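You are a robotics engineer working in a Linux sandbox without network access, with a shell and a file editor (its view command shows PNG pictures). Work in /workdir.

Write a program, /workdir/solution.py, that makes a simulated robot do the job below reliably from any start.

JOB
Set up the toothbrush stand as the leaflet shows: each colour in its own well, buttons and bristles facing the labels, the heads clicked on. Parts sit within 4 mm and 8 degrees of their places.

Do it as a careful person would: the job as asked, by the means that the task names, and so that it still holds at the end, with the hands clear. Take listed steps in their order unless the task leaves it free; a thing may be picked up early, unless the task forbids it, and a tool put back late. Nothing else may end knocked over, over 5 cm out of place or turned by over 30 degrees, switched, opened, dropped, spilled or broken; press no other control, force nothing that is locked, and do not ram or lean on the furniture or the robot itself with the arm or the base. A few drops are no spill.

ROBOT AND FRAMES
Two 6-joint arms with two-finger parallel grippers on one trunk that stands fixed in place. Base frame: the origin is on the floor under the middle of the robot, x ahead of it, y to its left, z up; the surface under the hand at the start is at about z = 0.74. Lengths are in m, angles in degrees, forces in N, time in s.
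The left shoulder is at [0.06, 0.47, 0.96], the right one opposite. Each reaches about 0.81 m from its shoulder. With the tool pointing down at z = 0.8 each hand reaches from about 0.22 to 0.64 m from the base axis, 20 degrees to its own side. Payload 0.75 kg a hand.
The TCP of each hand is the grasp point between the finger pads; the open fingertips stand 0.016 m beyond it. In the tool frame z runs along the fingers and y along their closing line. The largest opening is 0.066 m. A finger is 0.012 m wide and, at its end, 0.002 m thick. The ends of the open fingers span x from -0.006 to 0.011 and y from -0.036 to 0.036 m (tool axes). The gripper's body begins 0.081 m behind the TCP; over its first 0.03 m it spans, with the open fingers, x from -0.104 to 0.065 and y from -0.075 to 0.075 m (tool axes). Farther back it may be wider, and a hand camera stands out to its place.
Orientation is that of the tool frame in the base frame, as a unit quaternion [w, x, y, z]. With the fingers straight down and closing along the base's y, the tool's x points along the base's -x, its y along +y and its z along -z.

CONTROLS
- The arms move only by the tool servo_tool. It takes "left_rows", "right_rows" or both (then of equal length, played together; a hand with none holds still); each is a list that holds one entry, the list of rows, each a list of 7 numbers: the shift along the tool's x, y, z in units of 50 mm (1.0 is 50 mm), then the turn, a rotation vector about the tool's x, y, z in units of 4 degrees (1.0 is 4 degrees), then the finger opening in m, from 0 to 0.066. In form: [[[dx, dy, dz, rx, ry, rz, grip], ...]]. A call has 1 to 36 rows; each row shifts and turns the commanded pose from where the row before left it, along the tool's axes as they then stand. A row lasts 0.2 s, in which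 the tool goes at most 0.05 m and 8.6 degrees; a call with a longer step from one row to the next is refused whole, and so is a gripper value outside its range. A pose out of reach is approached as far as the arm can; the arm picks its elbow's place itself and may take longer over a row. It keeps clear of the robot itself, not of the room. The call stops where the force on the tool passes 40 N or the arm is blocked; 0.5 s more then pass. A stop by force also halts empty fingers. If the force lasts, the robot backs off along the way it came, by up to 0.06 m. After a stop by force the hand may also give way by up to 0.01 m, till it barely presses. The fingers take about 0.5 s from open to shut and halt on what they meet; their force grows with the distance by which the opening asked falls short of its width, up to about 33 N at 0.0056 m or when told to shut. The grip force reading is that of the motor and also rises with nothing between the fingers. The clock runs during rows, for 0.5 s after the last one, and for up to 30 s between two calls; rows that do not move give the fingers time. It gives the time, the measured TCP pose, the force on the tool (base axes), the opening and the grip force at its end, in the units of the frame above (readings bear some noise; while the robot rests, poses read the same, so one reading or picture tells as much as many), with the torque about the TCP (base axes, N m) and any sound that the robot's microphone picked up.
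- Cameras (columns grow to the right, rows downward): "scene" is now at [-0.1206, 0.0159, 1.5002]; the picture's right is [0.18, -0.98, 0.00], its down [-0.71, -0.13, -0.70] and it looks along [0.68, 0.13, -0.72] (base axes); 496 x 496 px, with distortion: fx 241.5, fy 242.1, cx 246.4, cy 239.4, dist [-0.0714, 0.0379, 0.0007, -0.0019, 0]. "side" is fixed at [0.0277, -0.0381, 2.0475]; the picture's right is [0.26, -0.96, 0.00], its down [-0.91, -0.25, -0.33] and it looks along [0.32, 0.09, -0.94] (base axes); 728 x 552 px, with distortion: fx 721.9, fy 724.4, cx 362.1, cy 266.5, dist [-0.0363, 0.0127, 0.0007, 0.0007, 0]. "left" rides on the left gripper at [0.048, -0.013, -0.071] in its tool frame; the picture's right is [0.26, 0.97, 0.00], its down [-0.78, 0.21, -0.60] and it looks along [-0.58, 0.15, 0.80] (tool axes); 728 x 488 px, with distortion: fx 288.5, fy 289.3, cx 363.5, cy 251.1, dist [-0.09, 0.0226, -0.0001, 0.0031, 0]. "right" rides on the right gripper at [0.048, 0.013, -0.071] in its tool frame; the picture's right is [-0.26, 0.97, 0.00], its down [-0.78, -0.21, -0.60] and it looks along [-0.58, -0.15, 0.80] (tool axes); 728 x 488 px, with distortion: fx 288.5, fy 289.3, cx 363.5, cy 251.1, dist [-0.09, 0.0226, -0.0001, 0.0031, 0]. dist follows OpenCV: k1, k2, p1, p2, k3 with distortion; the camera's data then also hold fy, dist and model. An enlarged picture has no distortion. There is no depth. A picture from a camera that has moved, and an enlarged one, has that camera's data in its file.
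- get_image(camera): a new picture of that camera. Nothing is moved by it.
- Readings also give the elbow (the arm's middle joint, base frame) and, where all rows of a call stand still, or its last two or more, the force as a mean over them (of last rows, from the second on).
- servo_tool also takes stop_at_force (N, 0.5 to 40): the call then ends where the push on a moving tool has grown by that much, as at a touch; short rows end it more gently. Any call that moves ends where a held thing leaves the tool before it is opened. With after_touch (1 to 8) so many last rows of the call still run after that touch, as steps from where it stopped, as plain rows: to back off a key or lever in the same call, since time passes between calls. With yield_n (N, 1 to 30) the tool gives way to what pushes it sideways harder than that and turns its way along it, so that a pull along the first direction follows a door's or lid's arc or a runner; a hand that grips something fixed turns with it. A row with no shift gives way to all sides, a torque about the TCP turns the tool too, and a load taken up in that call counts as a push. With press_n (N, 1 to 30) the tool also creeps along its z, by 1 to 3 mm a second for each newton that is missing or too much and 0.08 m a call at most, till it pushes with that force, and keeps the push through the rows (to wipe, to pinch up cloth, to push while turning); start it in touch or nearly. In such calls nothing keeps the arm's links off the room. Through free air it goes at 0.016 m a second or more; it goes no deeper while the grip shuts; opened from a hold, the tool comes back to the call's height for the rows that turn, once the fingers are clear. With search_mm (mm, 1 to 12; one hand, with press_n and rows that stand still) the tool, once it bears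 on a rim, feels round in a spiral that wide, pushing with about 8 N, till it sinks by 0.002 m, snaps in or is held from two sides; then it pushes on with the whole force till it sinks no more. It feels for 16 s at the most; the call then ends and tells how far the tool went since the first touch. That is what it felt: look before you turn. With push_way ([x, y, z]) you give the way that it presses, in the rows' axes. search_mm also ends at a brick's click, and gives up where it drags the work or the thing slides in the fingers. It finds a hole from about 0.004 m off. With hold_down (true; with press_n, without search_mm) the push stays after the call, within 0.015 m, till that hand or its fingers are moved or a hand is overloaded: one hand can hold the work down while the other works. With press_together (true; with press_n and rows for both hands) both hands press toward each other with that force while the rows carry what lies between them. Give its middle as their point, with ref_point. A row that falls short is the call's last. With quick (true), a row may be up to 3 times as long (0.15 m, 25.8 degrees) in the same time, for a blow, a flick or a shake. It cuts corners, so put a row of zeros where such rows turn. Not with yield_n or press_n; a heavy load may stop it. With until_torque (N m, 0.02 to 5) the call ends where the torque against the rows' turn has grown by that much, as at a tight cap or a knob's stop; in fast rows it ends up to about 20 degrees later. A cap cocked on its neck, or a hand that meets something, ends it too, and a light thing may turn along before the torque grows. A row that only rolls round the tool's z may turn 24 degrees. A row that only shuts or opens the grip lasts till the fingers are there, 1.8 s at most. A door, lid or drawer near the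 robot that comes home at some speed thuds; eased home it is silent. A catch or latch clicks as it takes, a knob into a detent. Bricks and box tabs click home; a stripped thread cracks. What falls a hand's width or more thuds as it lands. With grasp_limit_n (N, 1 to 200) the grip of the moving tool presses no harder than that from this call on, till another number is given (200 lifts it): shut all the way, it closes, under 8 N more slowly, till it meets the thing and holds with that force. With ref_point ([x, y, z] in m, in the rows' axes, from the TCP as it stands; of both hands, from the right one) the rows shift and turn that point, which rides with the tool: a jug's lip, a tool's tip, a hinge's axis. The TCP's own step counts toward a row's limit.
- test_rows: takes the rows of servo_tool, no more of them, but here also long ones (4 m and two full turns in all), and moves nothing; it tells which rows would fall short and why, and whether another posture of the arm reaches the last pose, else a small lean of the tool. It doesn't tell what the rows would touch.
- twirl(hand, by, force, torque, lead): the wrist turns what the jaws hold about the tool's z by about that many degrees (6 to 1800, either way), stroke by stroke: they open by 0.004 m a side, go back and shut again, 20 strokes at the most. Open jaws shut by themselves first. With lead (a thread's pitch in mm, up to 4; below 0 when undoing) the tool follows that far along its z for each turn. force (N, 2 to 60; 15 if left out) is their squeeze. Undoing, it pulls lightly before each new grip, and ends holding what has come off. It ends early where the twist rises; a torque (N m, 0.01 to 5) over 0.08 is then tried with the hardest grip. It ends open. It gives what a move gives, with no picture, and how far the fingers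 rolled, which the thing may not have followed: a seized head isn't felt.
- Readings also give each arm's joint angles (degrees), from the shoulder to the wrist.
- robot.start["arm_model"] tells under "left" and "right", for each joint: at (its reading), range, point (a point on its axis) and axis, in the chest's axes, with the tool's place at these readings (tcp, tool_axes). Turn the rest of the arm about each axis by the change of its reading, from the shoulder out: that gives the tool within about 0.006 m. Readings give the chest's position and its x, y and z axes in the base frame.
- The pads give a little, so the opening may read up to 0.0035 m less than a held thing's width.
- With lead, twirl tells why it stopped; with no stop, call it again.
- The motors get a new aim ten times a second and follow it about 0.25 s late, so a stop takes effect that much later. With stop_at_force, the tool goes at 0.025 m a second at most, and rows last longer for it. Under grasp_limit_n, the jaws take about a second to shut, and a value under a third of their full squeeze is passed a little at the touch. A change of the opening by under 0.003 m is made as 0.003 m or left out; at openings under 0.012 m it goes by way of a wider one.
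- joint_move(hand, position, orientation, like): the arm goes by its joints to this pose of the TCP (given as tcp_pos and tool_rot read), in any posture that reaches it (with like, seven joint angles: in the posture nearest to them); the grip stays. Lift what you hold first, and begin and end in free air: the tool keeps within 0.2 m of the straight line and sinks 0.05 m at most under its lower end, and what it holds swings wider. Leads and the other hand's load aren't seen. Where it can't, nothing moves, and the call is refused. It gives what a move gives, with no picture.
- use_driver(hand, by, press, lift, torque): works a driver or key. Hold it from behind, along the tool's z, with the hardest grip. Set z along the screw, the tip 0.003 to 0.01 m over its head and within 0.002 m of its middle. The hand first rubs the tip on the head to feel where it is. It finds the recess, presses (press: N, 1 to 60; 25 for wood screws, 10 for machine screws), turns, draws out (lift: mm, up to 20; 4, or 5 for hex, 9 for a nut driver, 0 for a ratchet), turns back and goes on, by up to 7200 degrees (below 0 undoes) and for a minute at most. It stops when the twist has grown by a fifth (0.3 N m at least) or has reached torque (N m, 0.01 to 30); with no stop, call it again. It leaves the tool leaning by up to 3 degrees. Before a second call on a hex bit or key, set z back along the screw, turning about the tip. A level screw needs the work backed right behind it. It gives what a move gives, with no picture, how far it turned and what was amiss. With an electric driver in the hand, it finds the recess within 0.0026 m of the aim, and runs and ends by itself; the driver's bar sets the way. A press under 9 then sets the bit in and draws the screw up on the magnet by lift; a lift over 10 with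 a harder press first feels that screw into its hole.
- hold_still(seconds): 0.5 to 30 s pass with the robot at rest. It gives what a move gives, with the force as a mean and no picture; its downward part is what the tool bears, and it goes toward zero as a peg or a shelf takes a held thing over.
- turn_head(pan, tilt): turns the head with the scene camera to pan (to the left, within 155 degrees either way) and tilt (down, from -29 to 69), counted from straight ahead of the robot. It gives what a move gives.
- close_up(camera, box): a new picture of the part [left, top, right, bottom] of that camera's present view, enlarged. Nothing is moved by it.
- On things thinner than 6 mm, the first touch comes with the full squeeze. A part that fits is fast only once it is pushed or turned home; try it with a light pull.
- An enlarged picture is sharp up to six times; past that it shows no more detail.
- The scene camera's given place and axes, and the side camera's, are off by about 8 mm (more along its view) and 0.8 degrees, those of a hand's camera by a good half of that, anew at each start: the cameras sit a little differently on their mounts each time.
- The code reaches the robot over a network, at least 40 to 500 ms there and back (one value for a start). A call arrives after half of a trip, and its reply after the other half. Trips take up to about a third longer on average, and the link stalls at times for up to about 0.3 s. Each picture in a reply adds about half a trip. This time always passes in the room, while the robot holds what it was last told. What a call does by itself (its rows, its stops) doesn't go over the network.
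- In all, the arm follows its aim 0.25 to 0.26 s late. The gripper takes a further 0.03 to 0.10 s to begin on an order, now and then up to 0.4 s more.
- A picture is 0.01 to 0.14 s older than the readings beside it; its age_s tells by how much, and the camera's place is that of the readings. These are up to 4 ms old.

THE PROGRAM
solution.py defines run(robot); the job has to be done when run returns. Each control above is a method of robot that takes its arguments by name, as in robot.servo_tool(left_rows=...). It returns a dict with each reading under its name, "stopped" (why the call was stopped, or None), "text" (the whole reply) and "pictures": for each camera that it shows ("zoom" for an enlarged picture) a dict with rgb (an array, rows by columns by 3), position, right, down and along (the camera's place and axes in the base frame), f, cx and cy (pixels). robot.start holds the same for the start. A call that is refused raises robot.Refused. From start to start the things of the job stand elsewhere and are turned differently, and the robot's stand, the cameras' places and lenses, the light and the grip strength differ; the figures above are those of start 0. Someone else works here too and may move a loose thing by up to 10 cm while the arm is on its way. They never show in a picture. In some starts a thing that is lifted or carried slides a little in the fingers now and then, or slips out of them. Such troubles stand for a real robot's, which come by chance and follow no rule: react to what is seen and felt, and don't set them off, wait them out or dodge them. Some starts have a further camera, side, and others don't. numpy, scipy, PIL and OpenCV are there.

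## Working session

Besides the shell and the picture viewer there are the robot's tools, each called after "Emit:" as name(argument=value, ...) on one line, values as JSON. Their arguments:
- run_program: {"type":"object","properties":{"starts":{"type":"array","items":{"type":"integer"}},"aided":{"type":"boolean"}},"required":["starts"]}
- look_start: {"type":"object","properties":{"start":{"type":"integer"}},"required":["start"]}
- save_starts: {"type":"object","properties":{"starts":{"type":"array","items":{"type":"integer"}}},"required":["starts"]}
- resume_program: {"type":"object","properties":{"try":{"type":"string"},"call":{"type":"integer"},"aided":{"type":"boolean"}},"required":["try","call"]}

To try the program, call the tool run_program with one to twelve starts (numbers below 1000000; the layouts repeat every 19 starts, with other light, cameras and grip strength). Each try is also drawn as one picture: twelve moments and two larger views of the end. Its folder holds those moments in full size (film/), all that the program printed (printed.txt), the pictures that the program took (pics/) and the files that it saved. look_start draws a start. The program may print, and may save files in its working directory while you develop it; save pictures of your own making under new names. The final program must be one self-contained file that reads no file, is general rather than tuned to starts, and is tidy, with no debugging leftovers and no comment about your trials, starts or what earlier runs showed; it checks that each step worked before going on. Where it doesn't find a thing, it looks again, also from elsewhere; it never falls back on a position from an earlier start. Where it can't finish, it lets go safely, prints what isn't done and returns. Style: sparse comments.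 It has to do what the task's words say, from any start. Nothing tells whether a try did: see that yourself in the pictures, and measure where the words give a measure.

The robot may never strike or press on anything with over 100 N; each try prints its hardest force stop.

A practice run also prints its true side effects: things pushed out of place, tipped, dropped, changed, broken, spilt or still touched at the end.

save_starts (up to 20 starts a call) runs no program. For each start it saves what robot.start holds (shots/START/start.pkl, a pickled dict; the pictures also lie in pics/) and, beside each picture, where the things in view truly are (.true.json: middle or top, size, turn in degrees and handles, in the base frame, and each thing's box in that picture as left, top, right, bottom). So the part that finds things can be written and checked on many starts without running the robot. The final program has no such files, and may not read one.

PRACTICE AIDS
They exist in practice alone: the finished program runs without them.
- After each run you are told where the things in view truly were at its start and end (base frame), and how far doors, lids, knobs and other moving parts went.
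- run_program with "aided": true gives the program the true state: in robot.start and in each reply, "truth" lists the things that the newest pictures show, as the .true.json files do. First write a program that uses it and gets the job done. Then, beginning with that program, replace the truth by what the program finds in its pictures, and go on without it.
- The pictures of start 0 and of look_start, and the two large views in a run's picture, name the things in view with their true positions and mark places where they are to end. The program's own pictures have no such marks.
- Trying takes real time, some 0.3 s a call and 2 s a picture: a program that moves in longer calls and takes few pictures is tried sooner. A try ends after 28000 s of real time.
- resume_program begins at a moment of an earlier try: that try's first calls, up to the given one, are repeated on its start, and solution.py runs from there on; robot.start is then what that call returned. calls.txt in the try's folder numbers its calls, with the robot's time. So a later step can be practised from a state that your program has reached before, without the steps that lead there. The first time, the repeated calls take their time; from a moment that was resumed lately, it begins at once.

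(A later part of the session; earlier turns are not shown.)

View /tmp/m.png

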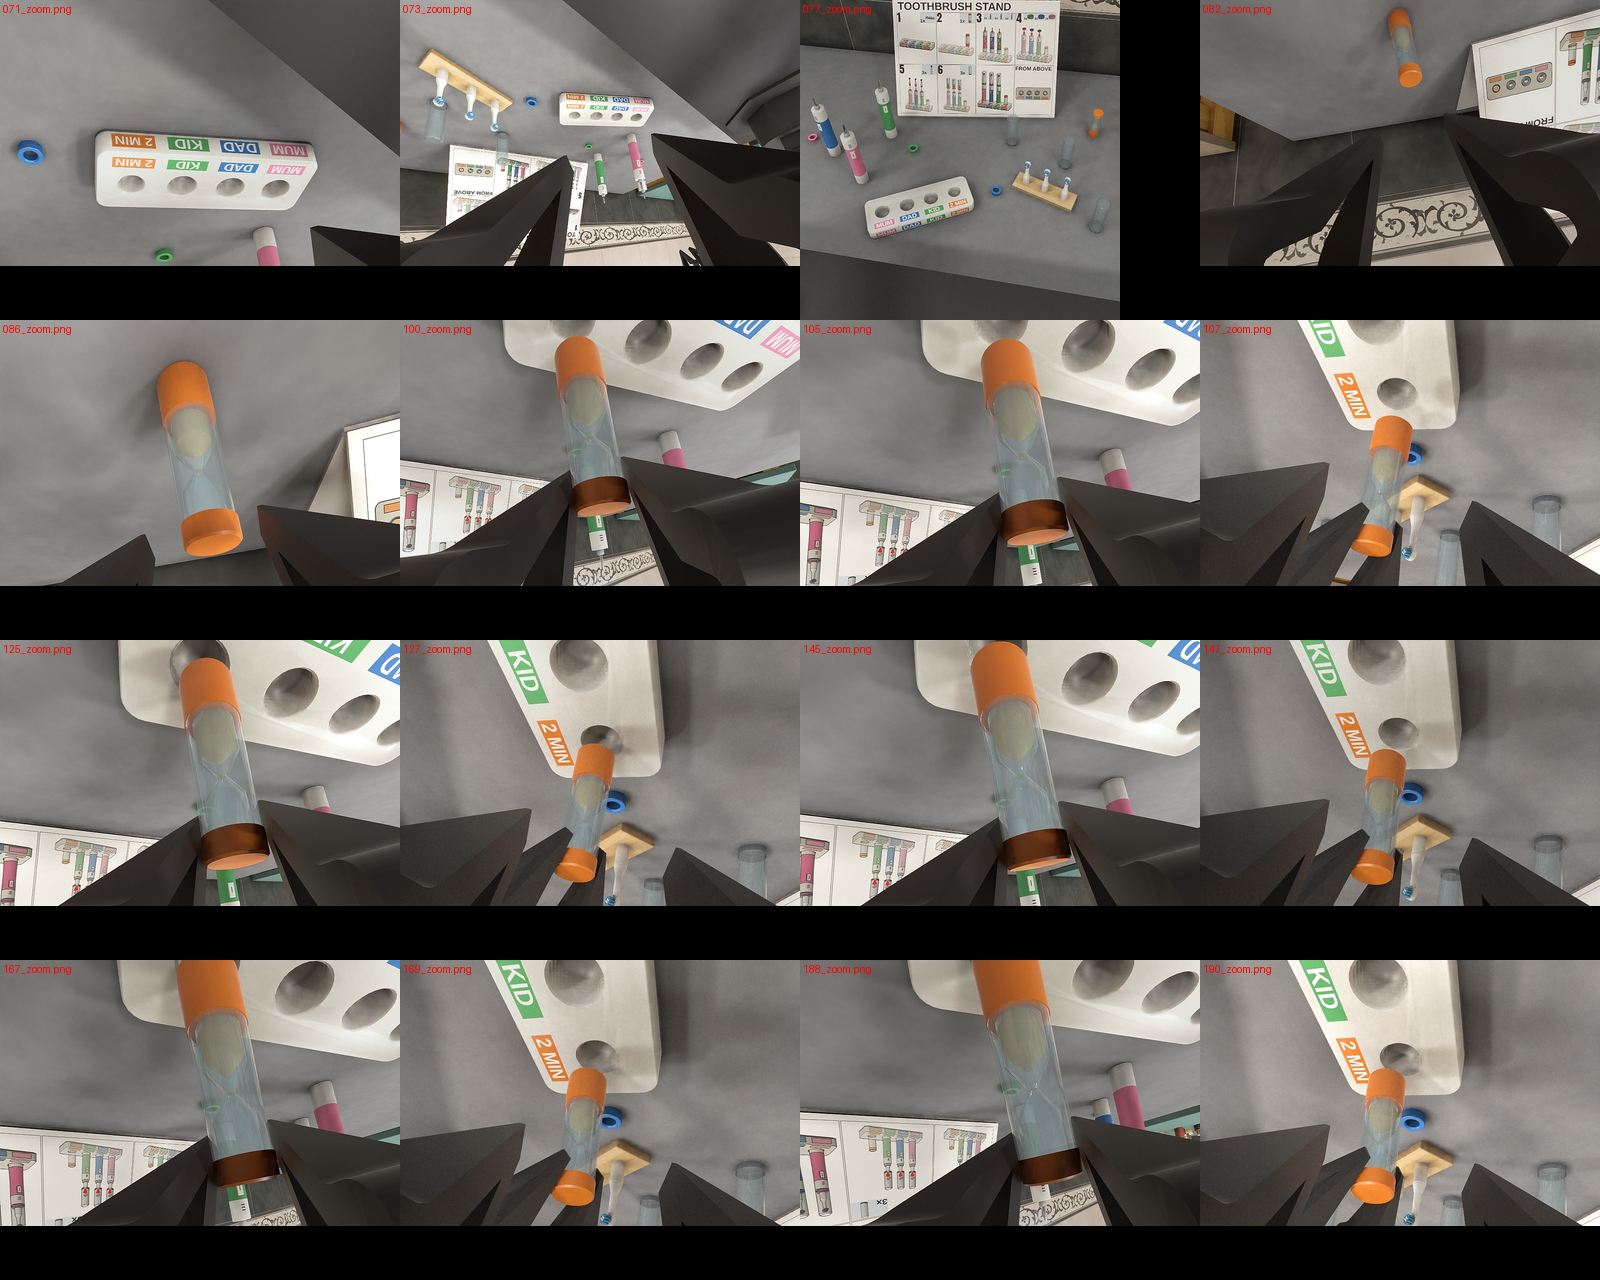

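```bash
cd /workdir && cmp solution.py finals/v2.py && echo same && wc -l src/*.py && ls runs | tail -20
```

```text
same
   191 src/a_geometry.py
   211 src/b_shapes.py
   179 src/c_belief.py
   172 src/d_vision.py
   214 src/e_arm.py
   234 src/f_cell.py
   195 src/g_plan.py
   343 src/h_search.py
   220 src/i_hands.py
   204 src/j_job.py
  2163 total
035_start201
035_start202
035_start203
035_start204
035_start208
035_start211
035_start212
035_start214
036_start117
036_start118
036_start119
036_start120
036_start121
036_start122
036_start123
036_start124
036_start125
036_start126
036_start127
036_start128
```

```bash
cd /workdir && cat src/i_hands.py src/j_job.py
```

```text
# ---------------------------------------------------------------- taking and putting

class Hands(Search):
    def confirm(self, arm, part, wide):
        """Measures the part, and what stands near it, from the hand that is about to take it."""
        points = around(part.corners(), 0.08, part.height) if wide else part.corners()
        picture = self.photo(arm.camera, points)
        for thing in self.loose_things() * wide:
            if thing is not part and distance(place(part.pose), thing.solids(), 0.2) < 0.12:
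                if self.measure(picture, thing) is False:
                    raise Lost(thing)
        if part.lying and not wide and self.reverse(picture, part):
            self.measure(picture, part)
            raise Setback(f"the {part.name} lies the other way round")
        seen = self.measure(picture, part)
        if part.kind in FACING and not wide:
            angle, gain, lead = self.front(picture, part)
            if abs(angle) > 15 and min(gain, lead) > 7:
                self.turn_about(part, angle)
                self.measure(picture, part)
                raise Setback(f"the {part.name} faces another way")
        if seen is False or not (seen or wide):
            raise Lost(part)

    def take(self, move):
        arm, part, grips = move.arm, move.part, Grips(move.part)
        hold, back = grips.poses[move.grip], grips.backs[move.grip]
        arm.opening = grips.width + PLAY
        afar = arm.solve(shift(z=0.03) @ part.pose @ back @ shift(z=-0.06))
        if reachable(afar) and self.room(arm, afar, self.solids()) > 0.015:
            self.travel(arm, afar)
            self.confirm(arm, part, True)
        self.travel(arm, arm.solve(part.pose @ back))
        self.confirm(arm, part, False)
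        solids = self.solids(self.stack(part))
        if self.room(arm, arm.solve(part.pose @ hold), solids) < -1.5 * MM * part.lying:
            raise Setback(f"the {part.name} is too close to something")
        arm.glide(part.pose @ back)
        arm.glide(part.pose @ hold)
        arm.settle(part.pose @ hold, grips.pad, 0.9 * MM, 1.2 * MM)
        arm.grip(0, grasp_limit_n=grips.squeeze)
        arm.hold, arm.retreat = move.grip, inv(hold) @ back
        if abs(arm.width - grips.width + 1.3 * MM) > 2.5 * MM:
            self.let_go(arm, part)
            raise Lost(part)
        T, A, lift = inv(arm.tool.pose) @ part.pose, adjoint(hold @ shift(*grips.pad)), part.lift
        T = shift(y=-apply(T @ hold, grips.pad)[1]) @ T
        if not part.loose:
            part.parent.loosen(part.parent.slack * 0.05)
        part.rest(arm.tool, T, A @ spread([1.5, 0.3, 1], [1.5, 2.5, 1.5]) @ A.T,
                  A @ spread([4, 0.3, 4], [3, 10, 3]) @ A.T)
        arm.part, arm.held_width = part, arm.width
        if not move.seat.holds(part):
            lifted = shift(z=lift + np.arange(7) * 0.02) @ arm.tool.pose
            q = arm.solve(lifted)
            arm.line(lifted[np.argmax(reachable(q) & (clearance(arm.balls(q, part=part), solids) > -2 * MM))])

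    def let_go(self, arm, part):
        arm.part, arm.claims = None, []
        arm.grip(Grips(part).width + PLAY)
        arm.line(arm.tool.pose @ arm.retreat)

    def beneath(self, seat, part):
        """What shows where the seat is; what lies inside a hood does not show truly."""
        if seat.host not in self.handles:
            return [seat.host] * (seat.host is self.stand)
        rim = part.pose[2, 3] if part.kind == "hood" else np.inf
        return [thing for thing in self.stack(seat.host)
                if thing is seat.host or thing is not part and thing.pose[2, 3] + thing.height < rim]

    def track(self, part, pictures):
        """Notes how far the held part has slid along its length, if these pictures show that it has."""
        start, merits = part.T, {}
        for slide in np.arange(-24, 33, 4) * MM:
            if abs(slide) < part.height / 2:
                part.T = start @ shift(z=-slide)
                fits = [self.fit(picture, part, 0.03 * part.slack)[0] for picture in pictures]
                merits[slide] = sum(fit.merit() for fit in fits if len(fit.rows) >= 20) + 0.1 * (slide == 0)
        slide = max(merits, key=merits.get)
        part.T = start @ shift(z=-slide)
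        part.loosen(0.2 * part.slack * (slide != 0))

    def sight(self, arm, seat, camera):
        """Measures the held part against its seat, from its own hand and from the other, whose camera it gives."""
        part = arm.part
        things = [*self.beneath(seat, part), part]
        box = np.array(list(itertools.product((-0.03, 0.03), (-0.03, 0.03), (-0.025, 0.015))))
        near = np.vstack([place(part.pose) + box, apply(seat.pose, Z * seat.gates[-1]) + box / 2])
        points, own = np.vstack([near, part.corners()]), unit(place(arm.camera.pose - part.pose))
        camera = camera or self.peer([self.other(arm)], near, lambda ways: 3 * (ways @ own) ** 2, but=things)
        pictures = [self.photo(arm.camera, points), self.photo(camera, points)]
        self.track(part, pictures)
        seen = [[self.measure(picture, thing) for thing in things] for picture in pictures]
        hosts = seen[0][:-1] + seen[1][:-1]
        if seat.host is not self.table and True not in hosts:
            if self.look(camera, [self.stand]) == [False]:
                raise Lost(self.stand)
            if seat.host in self.handles and False in hosts and self.inspect(seat.host) is False:
                raise Lost(seat.host)
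        if not (self.measure(pictures[0], part) or seen[0][-1] or seen[1][-1] or seat.host is self.table):
            raise Setback(f"the {part.name} is not in the hand as it should be")
        return camera

    def insert(self, arm, seat, bearing):
        """Lowers the held part into its seat, gate by gate, and gives the camera that watches it."""
        part, camera, aside, misses = arm.part, None, np.zeros(2), 0
        end = HEAD_TRAVEL if part.kind == "head" and seat.host is not self.table else -0.5 * MM

        def above(height):
            return shift(*aside, height) @ seat.goal(bearing) @ inv(part.T)

        def offset():
            return place(part.pose - seat.pose)

        def sinks(gate, floor):
            if offset()[2] > gate - 3 * MM and norm(offset()[:2] - aside) > 2 * MM:
                return False
            start = max(offset()[2], floor + MM)
            for height in np.linspace(start, floor, 2 + int((start - floor) / 0.02))[1:]:
                arm.line(above(height), 0.008)
                if offset()[2] > height + 3 * MM:
                    arm.line(above(height - 4 * MM), 0.008)
                if offset()[2] > max(height + 4 * MM, gate - 4 * MM):
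                    return False
            return True

        def seated():
            self.look(arm.camera, [part])
            leeway = (12 if seat.host is self.table else 5.5) * MM
            return norm(offset()[:2]) < leeway and offset()[2] < end + 4 * MM and lean(inv(seat.pose) @ part.pose) < 5

        if seat.holds(part) and sinks(seat.entry, min(end, offset()[2])) and seated():
            return self.camera
        gates, high = list(seat.gates), arm.solve(above(seat.entry + HOVER + SLIDE))
        if norm(offset()[:2]) > 0.02 and reachable(high) and self.room(arm, high, self.solids([part])) > 5 * MM:
            self.travel(arm, high)
            picture = self.photo(arm.camera, np.vstack([part.corners(), part.corners() - SLIDE * Z]))
            self.track(part, [picture])
            self.measure(picture, part)
        while misses < 5:
            gate = gates[0]
            if offset()[2] < gate + 8 * MM and norm(offset()[:2]) < 0.02:
                arm.line(shift(z=gate + HOVER - offset()[2]) @ arm.tool.pose)
            if gate == seat.entry:
                self.travel(arm, arm.solve(above(gate + HOVER)))
                arm.claims = arm.solve(np.array([above(0), above(0) @ arm.retreat]))
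            part.jostle()
            camera = self.sight(arm, seat, camera)
            if gate != seat.entry and norm(offset()[:2]) > 11 * MM:
                raise Setback(f"the {part.name} has come down beside its seat")
            arm.glide(above(gate + 10 * MM))
            arm.creep(above(gate + np.linspace(10, 3, 4) * MM), True)
            arm.settle(above(gate + 3 * MM), place(part.T), 0.8 * MM, 2.5 * MM)
            arm.creep(above(np.arange(gate + 3 * MM, max(gate - 6 * MM, end), -2 * MM)), False)
            if len(gates) > 1 and sinks(gate, gates[1] + HOVER):
                gates, aside = gates[1:], np.zeros(2)
            elif len(gates) == 1 and sinks(gate, end) and seated():
                return camera
            else:
                misses += 1
                aside = spokes([2.1 * misses])[0, :2] * MM * (misses > 1)
                seat.jostle()
        raise Setback(f"the {part.name} does not go in")

    def click_on(self, arm, seat, bearing):
        """Presses the held head straight down, harder and harder, till it clicks."""
        part, trim = arm.part, np.zeros(6)

        def level():
            return shift(z=(part.pose - seat.pose)[2, 3]) @ seat.goal(bearing) @ inv(part.T)

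        for force in (*range(3, 28, 3), *range(28, 41, 2)):
            pushed = arm.push(level(), place(part.T), force, trim)
            trim += 0.6 * (arm.solve(level()) - arm.q)
            strained = not pushed or (force > 30 and arm.force > 28)
            if self.clicked or strained or (part.pose - seat.pose)[2, 3] < -8 * MM:
                break
        arm.push(level(), place(part.T), 0, 0)

    def put(self, move):
        """Puts the held part where the move says, lets go and measures how it sits."""
        arm, part, seat = move.arm, move.part, move.seat
        final, self.clicked = seat.host is not self.table, False
        bearing = yaw(self.stand.pose) if final and part.kind in FACING else move.bearing
        try:
            camera = self.insert(arm, seat, bearing)
        except Setback:
            offset = place(part.pose - seat.pose)
            if arm.part is part and norm(offset[:2]) < 0.04:
                arm.line(arm.drawn_in(shift(z=max(seat.entry + HOVER + SLIDE - offset[2], 0)) @ arm.tool.pose))
            raise
        if final and part.kind == "head":
            self.click_on(arm, seat, bearing)
        held = inv(seat.pose) @ part.pose
        seat.jostle()
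        if final:
            part.rest(seat.host, seat.T @ turn(2, yaw(held)), spread([0.4, 0.4, 0.5], [0.5, 0.5, 2]),
                      IN_SEAT, seat.entry + HOVER)
        else:
            T = seat.T @ shift(*held[:2, 3]) @ turn(2, yaw(held))
            part.rest(self.table, T, on_table(T, 2, 2), on_table(T, 6, 12))
        self.let_go(arm, part)
        things = [*self.beneath(seat, part), part]
        seen = self.look(arm.camera, things)[-1]
        if not ((self.inspect(part) if part.kind == "handle" else self.look(camera, things)[-1]) or seen):
            raise Lost(part)

    def fell_in(self, part, seat):
        """Looks whether a part that was lost over its seat has dropped into it."""
        if seat.host is self.table or norm(place(part.pose - seat.pose)[:2]) > 0.03:
            return False
        T = seat.T @ turn(2, yaw(part.pose) - yaw(seat.pose)) @ shift(z=HEAD_TRAVEL / 2 * (part.kind == "head"))
        part.rest(seat.host, T, IN_SEAT, IN_SEAT, seat.entry + HOVER)
        self.withdraw()
        if part.kind == "handle":
            return self.inspect(part)
        things = [*self.beneath(seat, part), part]
        return self.look(self.peer(self.free_arms(), part.corners(), but=things), things)[-1]


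# ---------------------------------------------------------------- the job

PATIENCE, MOST_STEPS = 25, 50


class Job(Hands):
    def __init__(self, robot):
        super().__init__(robot)
        self.stages, self.errand, self.cleared = [], None, set()

    def rise(self):
        for arm in self.arms:
            up = shift(z=max(1.12 - arm.tool.pose[2, 3], 0)) @ arm.tool.pose
            arm.line(shift(*place(arm.mount - up) * [0.15, 0.15, 0]) @ up, 0.03)

    def survey(self):
        """Finds the things, calibrates the arms and lays out the seats in the leaflet's order."""
        self.withdraw()
        if not self.leaflet.found:
            self.find(self.leaflet, [self.photo(self.camera, around([(0.19, -0.4), (0.9, 0.6)], 0, 0.19))])
        self.need([self.stand])
        for arm in self.arms:
            if not arm.calibrated:
                self.calibrate(arm)
        self.seek(self.things)
        wells = max(itertools.permutations(range(3)), key=lambda order: self.labels[order, range(3)].sum())
        self.stages = [
            [Seat([self.timer], self.stand, (WELLS[3], WELL_Y, TIMER_FLOOR), STAND_TOP - TIMER_FLOOR)],
            [Seat([handle], self.stand, (WELLS[well], WELL_Y, WELL_FLOOR), STAND_TOP - WELL_FLOOR)
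             for handle, well in zip(self.handles, wells)],
            [Seat([ring], handle, (0, 0, SHOULDER), SHAFT_TIP - SHOULDER, COLLAR - SHOULDER)
             for ring, handle in zip(self.rings, self.handles)],
            [Seat(self.heads, handle, (0, 0, HEAD_SEAT), SHAFT_TIP - HEAD_SEAT) for handle in self.handles],
            [Seat(self.hoods, handle, (0, 0, SHOULDER), HEAD_SEAT + HEIGHT["head"] + 1 - SHOULDER, HEIGHT["ring"])
             for handle in self.handles],
        ]

    def seats(self):
        return [seat for stage in self.stages for seat in stage]

    def seat_of(self, part):
        return next(seat for seat in self.seats() if part in seat.parts)

    def lose(self, thing):
        super().lose(thing)
        for seat in self.seats():
            if seat.part is thing:
                seat.part, seat.good = None, False

    def need(self, things):
        """Makes sure that one of these things is known."""
        if not any(thing.found for thing in things):
            for thing in things:
                thing.fallen = True
                self.wonder(thing)
            self.seek(things)
        if not any(thing.found for thing in things):
            raise Missing(f"no {things[0].name} was found")
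        return [thing for thing in things if thing.found]

    def within(self, seat, part, way, degrees):
        offset = inv(seat.T) @ part.T
        askew = abs(wrap(yaw(part.pose) - yaw(self.stand.pose))) if part.kind in FACING else 0
        return norm(place(offset)) < way and max(lean(offset), askew) < degrees

    def judge(self, seat, part):
        """Counts the seat as filled if the part sits well within the limits, or if no more can be done about it."""
        clicked = part.kind == "head" and self.clicked
        seated = clicked or part.kind != "head"
        if seated and not self.within(seat, part, 3 * MM, 5):
            part.loosen(0.3 * IN_SEAT)
            self.inspect(part) if part.kind == "handle" else self.verify(part)
        snug = seated and self.within(seat, part, 3 * MM, 5)
        seat.good = seated and self.within(seat, part, 4 * MM, 8)
        part.slack = SEATED if snug else IN_SEAT
        part.tries += not snug
        seat.part = part if snug or clicked or part.tries > 2 else None

    def make_way(self):
        """A move that brings a part out from behind the stand before the handles wall it in, if one is needed."""
        full = [solid for seat in self.stages[1]
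                for solid in seat.solids() + self.hoods[0].solids(seat.pose @ shift(z=SHOULDER * MM))]
        for part in self.rings + self.hoods:
            if part.found and part not in self.cleared:
                now, later = (source_of(self, part, self.solids([part, *self.handles]) + more).cheapest()
                              for more in ([], full))
                if later > max(now + 5, 12):
                    return part, self.seat_of(part), True, full
                self.cleared.add(part)
        return None

    def unblock(self, part):
        """A move that takes away the nearest neighbour of a part that cannot be gripped."""
        if not self.verify(part):
            raise Lost(part)
        others = [other for other in self.parts if other is not part and other in self.loose_things()]
        zone = [prism(125, 125, 125, 0, 10, shift(*place(part.pose)[:2] / MM, TABLE / MM))]
        for other in sorted(others, key=lambda other: norm(place(other.pose - part.pose)))[:2]:
            errand = other, self.seat_of(other), True, zone
            if norm(place(other.pose - part.pose)) < 0.15 and np.isfinite(plan_move(self, *errand).cost):
                return errand
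        raise Setback(f"the {part.name} cannot be gripped")

    def next_move(self):
        """Plans the next move in the leaflet's order."""
        if len(self.free_arms()) < 2:
            part, seat, aside, more = self.errand
            return plan_move(self, part, seat, aside or not seat.host.found, more)
        seats = next([seat for seat in stage if not seat.part] for stage in self.stages
                     if not all(seat.part for seat in stage))
        self.errand = self.make_way() if seats == self.stages[1] else None
        if self.errand:
            self.cleared.add(self.errand[0])
            return plan_move(self, *self.errand)
        begun = [(seat, [part]) for seat in seats for part in seat.parts if part.found and part.parent is seat.host]
        seat, parts = begun[0] if begun else (next_seat(self, seats), None)
        parts = parts or self.need([part for part in seat.parts if part.parent in (self.table, self.block)])
        for part in parts:
            if not (part.faced or part.lying):
                self.face(part)
                self.withdraw()
        move = min((plan_move(self, part, seat, not part.faced) for part in parts), key=lambda option: option.cost)
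        self.errand = (move.part, seat, not move.part.faced, ()) if np.isfinite(move.cost) else self.unblock(move.part)
        return move if np.isfinite(move.cost) else plan_move(self, *self.errand)

    def advance(self):
        self.patrol(self.loose_things())
        self.seek([thing for thing in self.things if thing.strayed and self.doubt[thing].max() > 1])
        self.need([self.stand])
        move = self.next_move()
        arm, part, seat = move.arm, move.part, move.seat
        if not np.isfinite(move.cost):
            raise Setback(f"there is no way to move the {part.name}")
        hold = Grips(part).poses[move.grip]
        try:
            if arm.part is None:
                tool = part.pose @ hold
                self.take(move)
            tool = seat.goal(move.bearing) @ hold
            self.put(move)
        except Lost as lost:
            if lost.thing is not part or not self.fell_in(part, seat):
                raise
        except Setback:
            self.shunned.append((arm, tool))
            raise
        if seat.host is not self.table:
            self.judge(seat, part)
        if part.kind == "ring" and seat.part and seat.host.yaw_doubt() > 2.5:
            self.inspect(seat.host)
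            self.judge(self.seat_of(seat.host), seat.host)

    def complete(self):
        return bool(self.stages) and all(seat.part for seat in self.seats())

    def work(self):
        self.rise()
        setbacks = 0
        for _ in range(MOST_STEPS):
            try:
                self.advance() if self.stages else self.survey()
                if self.complete():
                    self.patrol([self.stand, self.timer, *self.handles])
            except (Setback, self.robot.Refused) as trouble:
                print("Setback:", trouble)
                setbacks += PATIENCE / 3 if isinstance(trouble, Missing) else 1
                if isinstance(trouble, Lost):
                    self.lose(trouble.thing)
            if self.complete() or setbacks >= PATIENCE:
                break

    def set_down(self, arm):
        """Puts the held part on a free spot of the table, or failing that on what is beneath it."""
        move = plan_move(self, arm.part, self.seat_of(arm.part), True)
        with suppress(Setback, self.robot.Refused):
            if np.isfinite(move.cost):
                self.put(move)
        with suppress(Setback):
            if arm.part is not None:
                drop = max(arm.part.corners()[:, 2].min() - TABLE, 0)
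                arm.line(shift(z=-drop) @ arm.tool.pose, stop_at_force=8)
                self.let_go(arm, arm.part)

    def finish(self):
        """Leaves both hands empty and clear, and tells what is not done."""
        for arm in self.arms:
            if arm.part is not None:
                self.set_down(arm)
        try:
            self.withdraw()
        except Setback:
            self.rise()
        left = [f"{seat.parts[0].name} on the {seat.host.name}" for seat in self.seats() if not seat.good]
        print("Not done: " + ", ".join(left) if left else "Done." if self.stages else "Not done: anything.")


def run(robot):
    job = Job(robot)
    try:
        job.work()
    finally:
        job.finish()
```

```bash
cd /workdir && cat src/e_arm.py src/c_belief.py
```

```text
# ---------------------------------------------------------------- the arms

# The command has to lead a joint by its sag plus its friction; both grow with the torque that it bears.
SAG = np.array([0, -0.21, -0.105, -0.75, -0.35, 0])
FRICTION = np.array([0.12, 0.52, 0.28, 0.13, 0.19, 0.13])
LOAD_FRICTION = np.array([0, 0.09, 0, 0, 0, 0])
STIFFNESS = np.array([43, 265, 227, 78, 95, 10.4])
MASSES = ((1, 0.2, 0.8), (2, 0.18, 0.73), (4, 0.1, 0.7))


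class Arm:
    def __init__(self, cell, side):
        self.cell, self.side, self.sign = cell, side, 1 if side == "left" else -1
        belief, start = cell.belief, cell.robot.start
        self.mount = shift(0.06, self.sign * 0.47, 0.96)
        self.base = Node(belief, None, self.mount, spread(1.0, 0.05))
        self.offsets = Offsets(belief, [2.2, 0.5, 0.5, 2.2, 2.2, 2.2])
        self.drift = Offsets(belief, [0.08] * 6)
        self.tool = Node(belief, self, cov=spread(0.4, 0.2))
        self.q = self.part = self.hold = self.held_width = self.retreat = None
        self.read(start)
        data = start["pictures"][side]
        lens = inv(self.pose) @ told_pose(data)
        self.camera = Camera(belief, side, data, self.tool, lens, spread([3, 3, 5], 0.4))
        self.aim, self.opening, self.calibrated, self.claims = self.q, WIDEST, False, []
        self.way, self.learnt = np.zeros(6, int), np.zeros((3, 6))
        self.home = inverse(inv(self.mount) @ shift(0.40, self.sign * 0.55, 1.12) @ slant(self.sign * 14, 45))

    def read(self, reply):
        w, *xyz = reply[self.side + "_tool_rot"]
        self.width, self.force = reply[self.side + "_gripper_width"], norm(reply[self.side + "_force"])
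        q = inverse(inv(self.mount) @ frame(Rotation.from_quat([*xyz, w]).as_matrix(), reply[self.side + "_tcp_pos"]))
        if self.q is not None:
            self.drift.fade(0.95 * np.exp(-norm(q - self.q) / 40))
        self.q = q

    def frames(self, q):
        return [self.base.T @ T for T in forward(q + self.offsets.value + self.drift.value)]

    @property
    def pose(self):
        return self.frames(self.q)[-1]

    def locate(self):
        frames, J = self.frames(self.q), self.base.locate()[1]
        J[:, self.offsets.slot] = J[:, self.drift.slot] = twists(frames)
        return frames[-1], J

    def tool_at(self, q):
        return self.frames(q)[-1] @ self.tool.T

    def solve(self, tool):
        """The joint readings at which the tool truly has this pose."""
        return inverse(inv(self.base.T) @ tool @ inv(self.tool.T)) - self.offsets.value - self.drift.value

    def drawn_in(self, tools):
        """These poses, brought in to where the elbow is well bent: a straight arm reads its friction as a push."""
        wrists = apply(tools, -HAND * Z) - place(self.mount)
        return shift(*wrists.T * np.minimum(EASY_REACH / norm(wrists) - 1, 0)) @ tools

    def balls(self, q=None, opening=None, part=None, lens=True):
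        """Balls that fill the arm at q, the fingers first, with the part that it carries."""
        frames = self.frames(self.q if q is None else q)
        tool = frames[-1] @ self.tool.T
        finger = FINGER + [0, (opening or max(self.width, self.opening)) / 2, 0, 0]
        hand = [finger, finger * [1, -1, 1, 1], PALM] + [LENS_BALLS * [1, self.sign, 1, 1]] * lens
        groups = [(tool, np.vstack(hand)), (frames[2], FOREARM_BALLS), (frames[1], UPPER_ARM_BALLS)]
        if part is not None:
            groups.append((tool @ part.T, part.balls()))
        centres = np.concatenate([apply(T, balls[:, :3]) for T, balls in groups], -2)
        radii = np.concatenate([balls[:, 3:] for _, balls in groups])
        return np.concatenate([centres, np.broadcast_to(radii, centres.shape[:-1] + (1,))], -1)

    def lead(self, q):
        frames = forward(q)
        J, torque = twists(frames), np.zeros(6)
        for link, reach, mass in MASSES:
            centre = apply(frames[link], Z * reach)
            torque[:link + 1] += (J.T @ np.r_[-Z, np.cross(centre, -Z)])[:link + 1] * 9.81 * mass
        return SAG * torque + self.way * (FRICTION + LOAD_FRICTION * abs(torque)) + self.learnt[self.way, range(6)]

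    def steer(self, step, least=0.02):
        self.way = np.where(abs(step) > least, np.sign(step), self.way).astype(int)

    def learn(self, q):
        self.learnt[self.way, range(6)] += 0.45 * np.clip(q - self.q, -0.6, 0.6)
        self.learnt = np.clip(self.learnt, -1.2, 1.2)

    def send(self, aims, rest=1, **options):
        rows, T = [], forward(self.aim)[-1]
        for goal in forward(np.reshape(aims, (-1, 6)))[-1]:
            step, T = log(inv(T) @ goal), goal
            parts = int(max(norm(step[:3]) / 0.045, np.degrees(norm(step[3:])) / 8)) + 1
            for k in range(parts):
                ahead = Rotation.from_rotvec(-step[3:] * k / parts).apply(step[:3])
                rows.append([*(ahead / 0.05 / parts), *(np.degrees(step[3:]) / 4 / parts)])
        rows = [[float(v) for v in (*row, self.opening)] for row in rows + [[0] * 6] * rest]
        if len(aims):
            self.aim = aims[-1]
        for first in range(0, len(rows), 36):
            if not self.drive("servo_tool", **{self.side + "_rows": [rows[first:first + 36]]}, **options):
                return False
        return True

    def drive(self, control, **arguments):
        stopped = self.cell.call(control, **arguments)["stopped"]
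        if stopped:
            self.aim = self.q
        gone = "left the tool" in (stopped or "")
        if self.part is not None and (gone or self.width < self.held_width - 3 * MM):
            self.feel(gone)
        return not stopped

    def feel(self, gone):
        """Tells whether the part has left the narrowing fingers, or has only slid to a thinner place."""
        if not gone:
            self.cell.call("hold_still", seconds=1.5)
        part, self.held_width = self.part, self.width
        if gone or self.width < THINNEST[part.kind] * MM - 3.5 * MM:
            self.part, self.claims = None, []
            self.grip(2 * RADIUS[part.kind] * MM + PLAY)
            raise Lost(part)
        part.loosen(part.slack)

    def follow(self, path, pace, **options):
        """Goes through these joint readings, by at most `pace` metres a row and easing at both ends."""
        corners = np.array([self.q, *path])
        fine = np.vstack([np.linspace(a, b, int(abs(b - a).max()) + 1, endpoint=False)
                          for a, b in zip(corners, corners[1:])] + [corners[-1]])
        marks = apply(forward(fine)[-1], [[0, 0, 0], [0.2, 0, 0], [0, 0, -HAND], [0, 0, 0.1]])
        run = np.r_[0, np.cumsum(norm(np.diff(marks, axis=0)).max(1) + 1e-9)]
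        stops = [min(0.001, run[-1] / 2)]
        while stops[-1] < run[-1]:
            stops.append(stops[-1] + min(pace, 0.004 + 0.45 * min(stops[-1], run[-1] - stops[-1])))
        stops = np.array(stops) * run[-1] / stops[-1]
        qs = np.array([np.interp(stops, run, joint) for joint in fine.T]).T
        aims = []
        for before, q, after in zip([self.q, *qs], qs, [*qs[1:], qs[-1]]):
            self.steer(after - q if len(aims) == 0 else q - before)
            aims.append(q + self.lead(q))
        return self.send(aims, **options)

    def line(self, tool, pace=0.012, **options):
        """Takes the tool straight to this pose."""
        start = self.tool.pose
        step = log(inv(start) @ tool)
        count = int(norm(step[:3]) / 0.01) + 1
        path = self.solve(np.array([start @ exp(step * (k + 1) / count) for k in range(count)]))
        return self.follow(path, pace, **options)

    def jump(self, aim):
        """A short move by the joints, which also pins down the commanded pose."""
        T = self.mount @ forward(aim)[-1]
        *xyz, w = Rotation.from_matrix(T[:3, :3]).as_quat().tolist()
        like = np.insert(aim * [-self.sign, 1, 1, -self.sign, 1, -self.sign], 2, 0)
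        before, self.aim = self.aim, aim
        try:
            return self.drive("joint_move", hand=self.side, position=place(T).tolist(), orientation=[w, *xyz],
                              like=like.tolist())
        except self.cell.robot.Refused:
            self.aim = before
            return self.send([aim])

    def expect(self, free):
        if not free:
            raise Setback(f"the {self.side} hand met something")

    def arrive(self, q):
        self.jump(q + self.lead(q))
        self.learn(q)

    def glide(self, tool):
        """A short, straight move in free air."""
        self.expect(self.line(tool))
        self.learn(self.solve(tool))

    def creep(self, tools, free):
        """Goes from the first of these close poses through the others by the joints, which is steadier than rows."""
        path = self.solve(tools)
        for before, q in zip(path, path[1:]):
            self.steer(q - before)
            self.expect(self.jump(q + self.lead(q)))
            if free:
                self.learn(q)

    def settle(self, tool, point, sideways, upwards=1.5 * MM):
        """Trims the pose in free air till `point` (in the tool's frame) is where it should be."""
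        q = self.solve(tool)
        for _ in range(5):
            miss = apply(tool, point) - apply(self.tool.pose, point)
            if norm(miss[:2]) < sideways and abs(miss[2]) < upwards:
                return
            self.steer(q - self.q, np.array([0.06, 0.2, 0.2, 0.25, 0.25, 0.3]))
            self.expect(self.send([q + self.lead(q)]))
            self.learn(q)

    def push(self, tool, point, force, trim):
        """Winds the joints up so that, at this pose, `point` bears straight down with this force."""
        q = self.solve(tool)
        frames = self.frames(q)
        torque = twists(frames).T @ np.r_[-Z, np.cross(apply(tool, point), -Z)] * force
        return self.send([q + self.lead(q) + np.degrees(torque / STIFFNESS) + trim], rest=2)

    def grip(self, opening, **options):
        self.opening = float(np.clip(opening, 0, WIDEST))
        if not self.send([], rest=3, **options):
            self.send([], rest=3, **options)


def slant(azimuth, tilt):
    """The tool pointing down, tilted outwards along the azimuth, with its camera beneath."""
    return turn(2, azimuth) @ turn(1, 180 - np.asarray(tilt, float))


# ---------------------------------------------------------------- the filter

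class Belief:
    """Kalman filter over the small errors of many six-fold unknowns."""

    SIZE = 6 * 32

    def __init__(self):
        self.P = np.zeros((self.SIZE, self.SIZE))
        self.members = []

    def enrol(self, member):
        self.members.append(member)
        return slice(6 * len(self.members) - 6, 6 * len(self.members))

    def fade(self, slot, keep, noise):
        self.P[slot] *= keep
        self.P[:, slot] *= keep
        self.P[slot, slot] += noise

    def relate(self, viewer, node):
        """The node's pose as the viewer has it, and how that hangs on the unknowns."""
        (A, JA), (B, JB) = viewer.locate(), node.locate()
        return inv(A) @ B, adjoint(inv(B)) @ (JB - JA)

    def correct(self, H, weight, pull):
        PH = self.P @ H.T
        gain = PH @ np.linalg.inv(np.eye(6) + weight @ H @ PH)
        step = gain @ pull
        self.P -= gain @ weight @ PH.T
        self.P = (self.P + self.P.T) / 2
        for member in self.members:
            member.nudge(step[member.slot])


class Offsets:
    """How far six joints truly stand from their readings, in degrees."""

    def __init__(self, belief, degrees):
        self.belief, self.slot = belief, belief.enrol(self)
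        self.value, self.cov = np.zeros(6), np.diag(np.radians(degrees) ** 2)
        self.fade(0)

    def fade(self, keep):
        self.value *= keep
        self.belief.fade(self.slot, keep, (1 - keep ** 2) * self.cov)

    def nudge(self, step):
        self.value += np.degrees(step)


class Node:
    """A frame with an uncertain pose on its parent (or in the room)."""

    def __init__(self, belief, parent=None, T=np.eye(4), cov=0):
        self.belief, self.slot = belief, belief.enrol(self)
        self.put(parent, T, cov)

    def put(self, parent, T, cov):
        self.parent, self.T = parent, T
        self.belief.fade(self.slot, 0, cov)

    def loosen(self, cov):
        self.belief.fade(self.slot, 1, cov)

    def nudge(self, step):
        self.T = self.T @ exp(step)

    @property
    def pose(self):
        return self.T if self.parent is None else self.parent.pose @ self.T

    def locate(self):
        T, J = (np.eye(4), np.zeros((6, Belief.SIZE))) if self.parent is None else self.parent.locate()
        T = T @ self.T
        J[:, self.slot] += adjoint(T)
        return T, J


LIFT = 25 * MM


class Thing(Node):
    def __init__(self, table, kind, colour=None):
        super().__init__(table.belief, table)
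        self.kind, self.colour = kind, colour
        self.name = f"{colour} {kind}" if colour else kind
        self.height = HEIGHT[kind] * MM
        self.found = self.strayed = self.fallen = False
        self.faced = kind != "handle"
        self.slack, self.lift, self.tries = 0, LIFT, 0

    @property
    def known(self):
        return self.found and (self.parent.known if isinstance(self.parent, Thing) else True)

    @property
    def loose(self):
        """Whether it is on the table."""
        return self.parent.parent is None

    @property
    def lying(self):
        return lean(self.pose) > 45

    def laid(self, directions, roll):
        """Its poses when it lies with its middle over the origin."""
        pose = shift(z=RADIUS[self.kind] * MM) @ turn(1, 90) @ turn(2, roll) @ shift(z=-self.height / 2)
        return list(turn(2, directions) @ pose)

    def rest(self, parent, T, cov, slack, lift=LIFT):
        """Notes where it now is, how far it might stray from there, and how high it has to go to come free."""
        self.put(parent, T, cov)
        self.found, self.slack, self.lift = True, slack, lift

    def jostle(self):
        """Allows for the little that a touch may have moved it."""
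        self.loosen(self.slack * (0.08 if isinstance(self.parent, Thing) else 0.01))

    def yaw_doubt(self):
        return np.degrees(np.sqrt(self.belief.P[self.slot, self.slot][5, 5]))

    def outline(self, eye):
        rows = OUTLINES[self.kind](eye / MM, self)
        rows[:, :3] *= MM
        return rows

    def solids(self, pose=None):
        pose = self.pose if pose is None else pose
        return [(pose @ T, size) for T, size in SOLIDS[self.kind]]

    def corners(self):
        signs = np.array(list(itertools.product((-1, 1), repeat=3)))
        return np.vstack([apply(T, signs * (size[:3] + [size[3], size[3], 0])) for T, size in self.solids()])

    def balls(self):
        """Balls along a part's axis, in its own frame."""
        radius = RADIUS[self.kind] * MM
        if self.kind == "ring":
            return np.c_[spokes(np.arange(8) * np.pi / 4) * 6.5 * MM + Z * 4.5 * MM, np.full(8, 4.5 * MM)]
        z = np.linspace(0.7 * radius, self.height - 0.7 * radius, round(self.height / radius))
        return np.c_[0 * z, 0 * z, z, np.full(len(z), radius)]


def distance(points, solids, reach):
    """Signed distance of each point from the nearest solid, as far as `reach`."""
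    flat = points.reshape(-1, 3)
    x, y, z = np.ascontiguousarray(flat.T, np.float32)
    nearest = np.full(len(flat), reach)
    for T, size in solids:
        half = abs(T[:3, :3]) @ (size[:3] + [size[3], size[3], 0]) + reach
        low, high = (T[:3, 3] - half).astype(np.float32), (T[:3, 3] + half).astype(np.float32)
        close = np.flatnonzero((z < high[2]) & (x > low[0]) & (x < high[0]) & (y > low[1]) & (y < high[1]))
        if len(close):
            p = abs((flat[close] - T[:3, 3]) @ T[:3, :3]) - size[:3]
            across = np.hypot(np.maximum(p[:, 0], 0), np.maximum(p[:, 1], 0)) - size[3]
            across += np.minimum(np.maximum(p[:, 0], p[:, 1]), 0)
            outside = np.hypot(np.maximum(across, 0), np.maximum(p[:, 2], 0))
            nearest[close] = np.minimum(nearest[close], outside + np.minimum(np.maximum(across, p[:, 2]), 0))
    return nearest.reshape(points.shape[:-1])


def clearance(balls, solids):
    """The least gap between each set of balls and the solids."""
    return (distance(balls[..., :3], solids, 0.08) - balls[..., 3]).min(-1)


def in_sight(eye, points, solids, balls):
    """Which points the eye sees past the solids and balls."""
    length = norm(eye - points)
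    rays = (eye - points) / length[:, None]
    steps = np.r_[1.5, 3, 5, 8, 12, np.arange(17, 320, 8)] * MM
    samples = points[:, None] + rays[:, None] * np.minimum(steps, length[:, None])[..., None]
    seen = distance(samples, solids, MM).min(1) > -0.7 * MM
    offset = balls[:, :3] - points[:, None]
    reach = np.clip((offset * rays[:, None]).sum(-1), 0, length[:, None])
    return seen & (norm(offset - reach[..., None] * rays[:, None]) > balls[:, 3] + MM).all(1)
```

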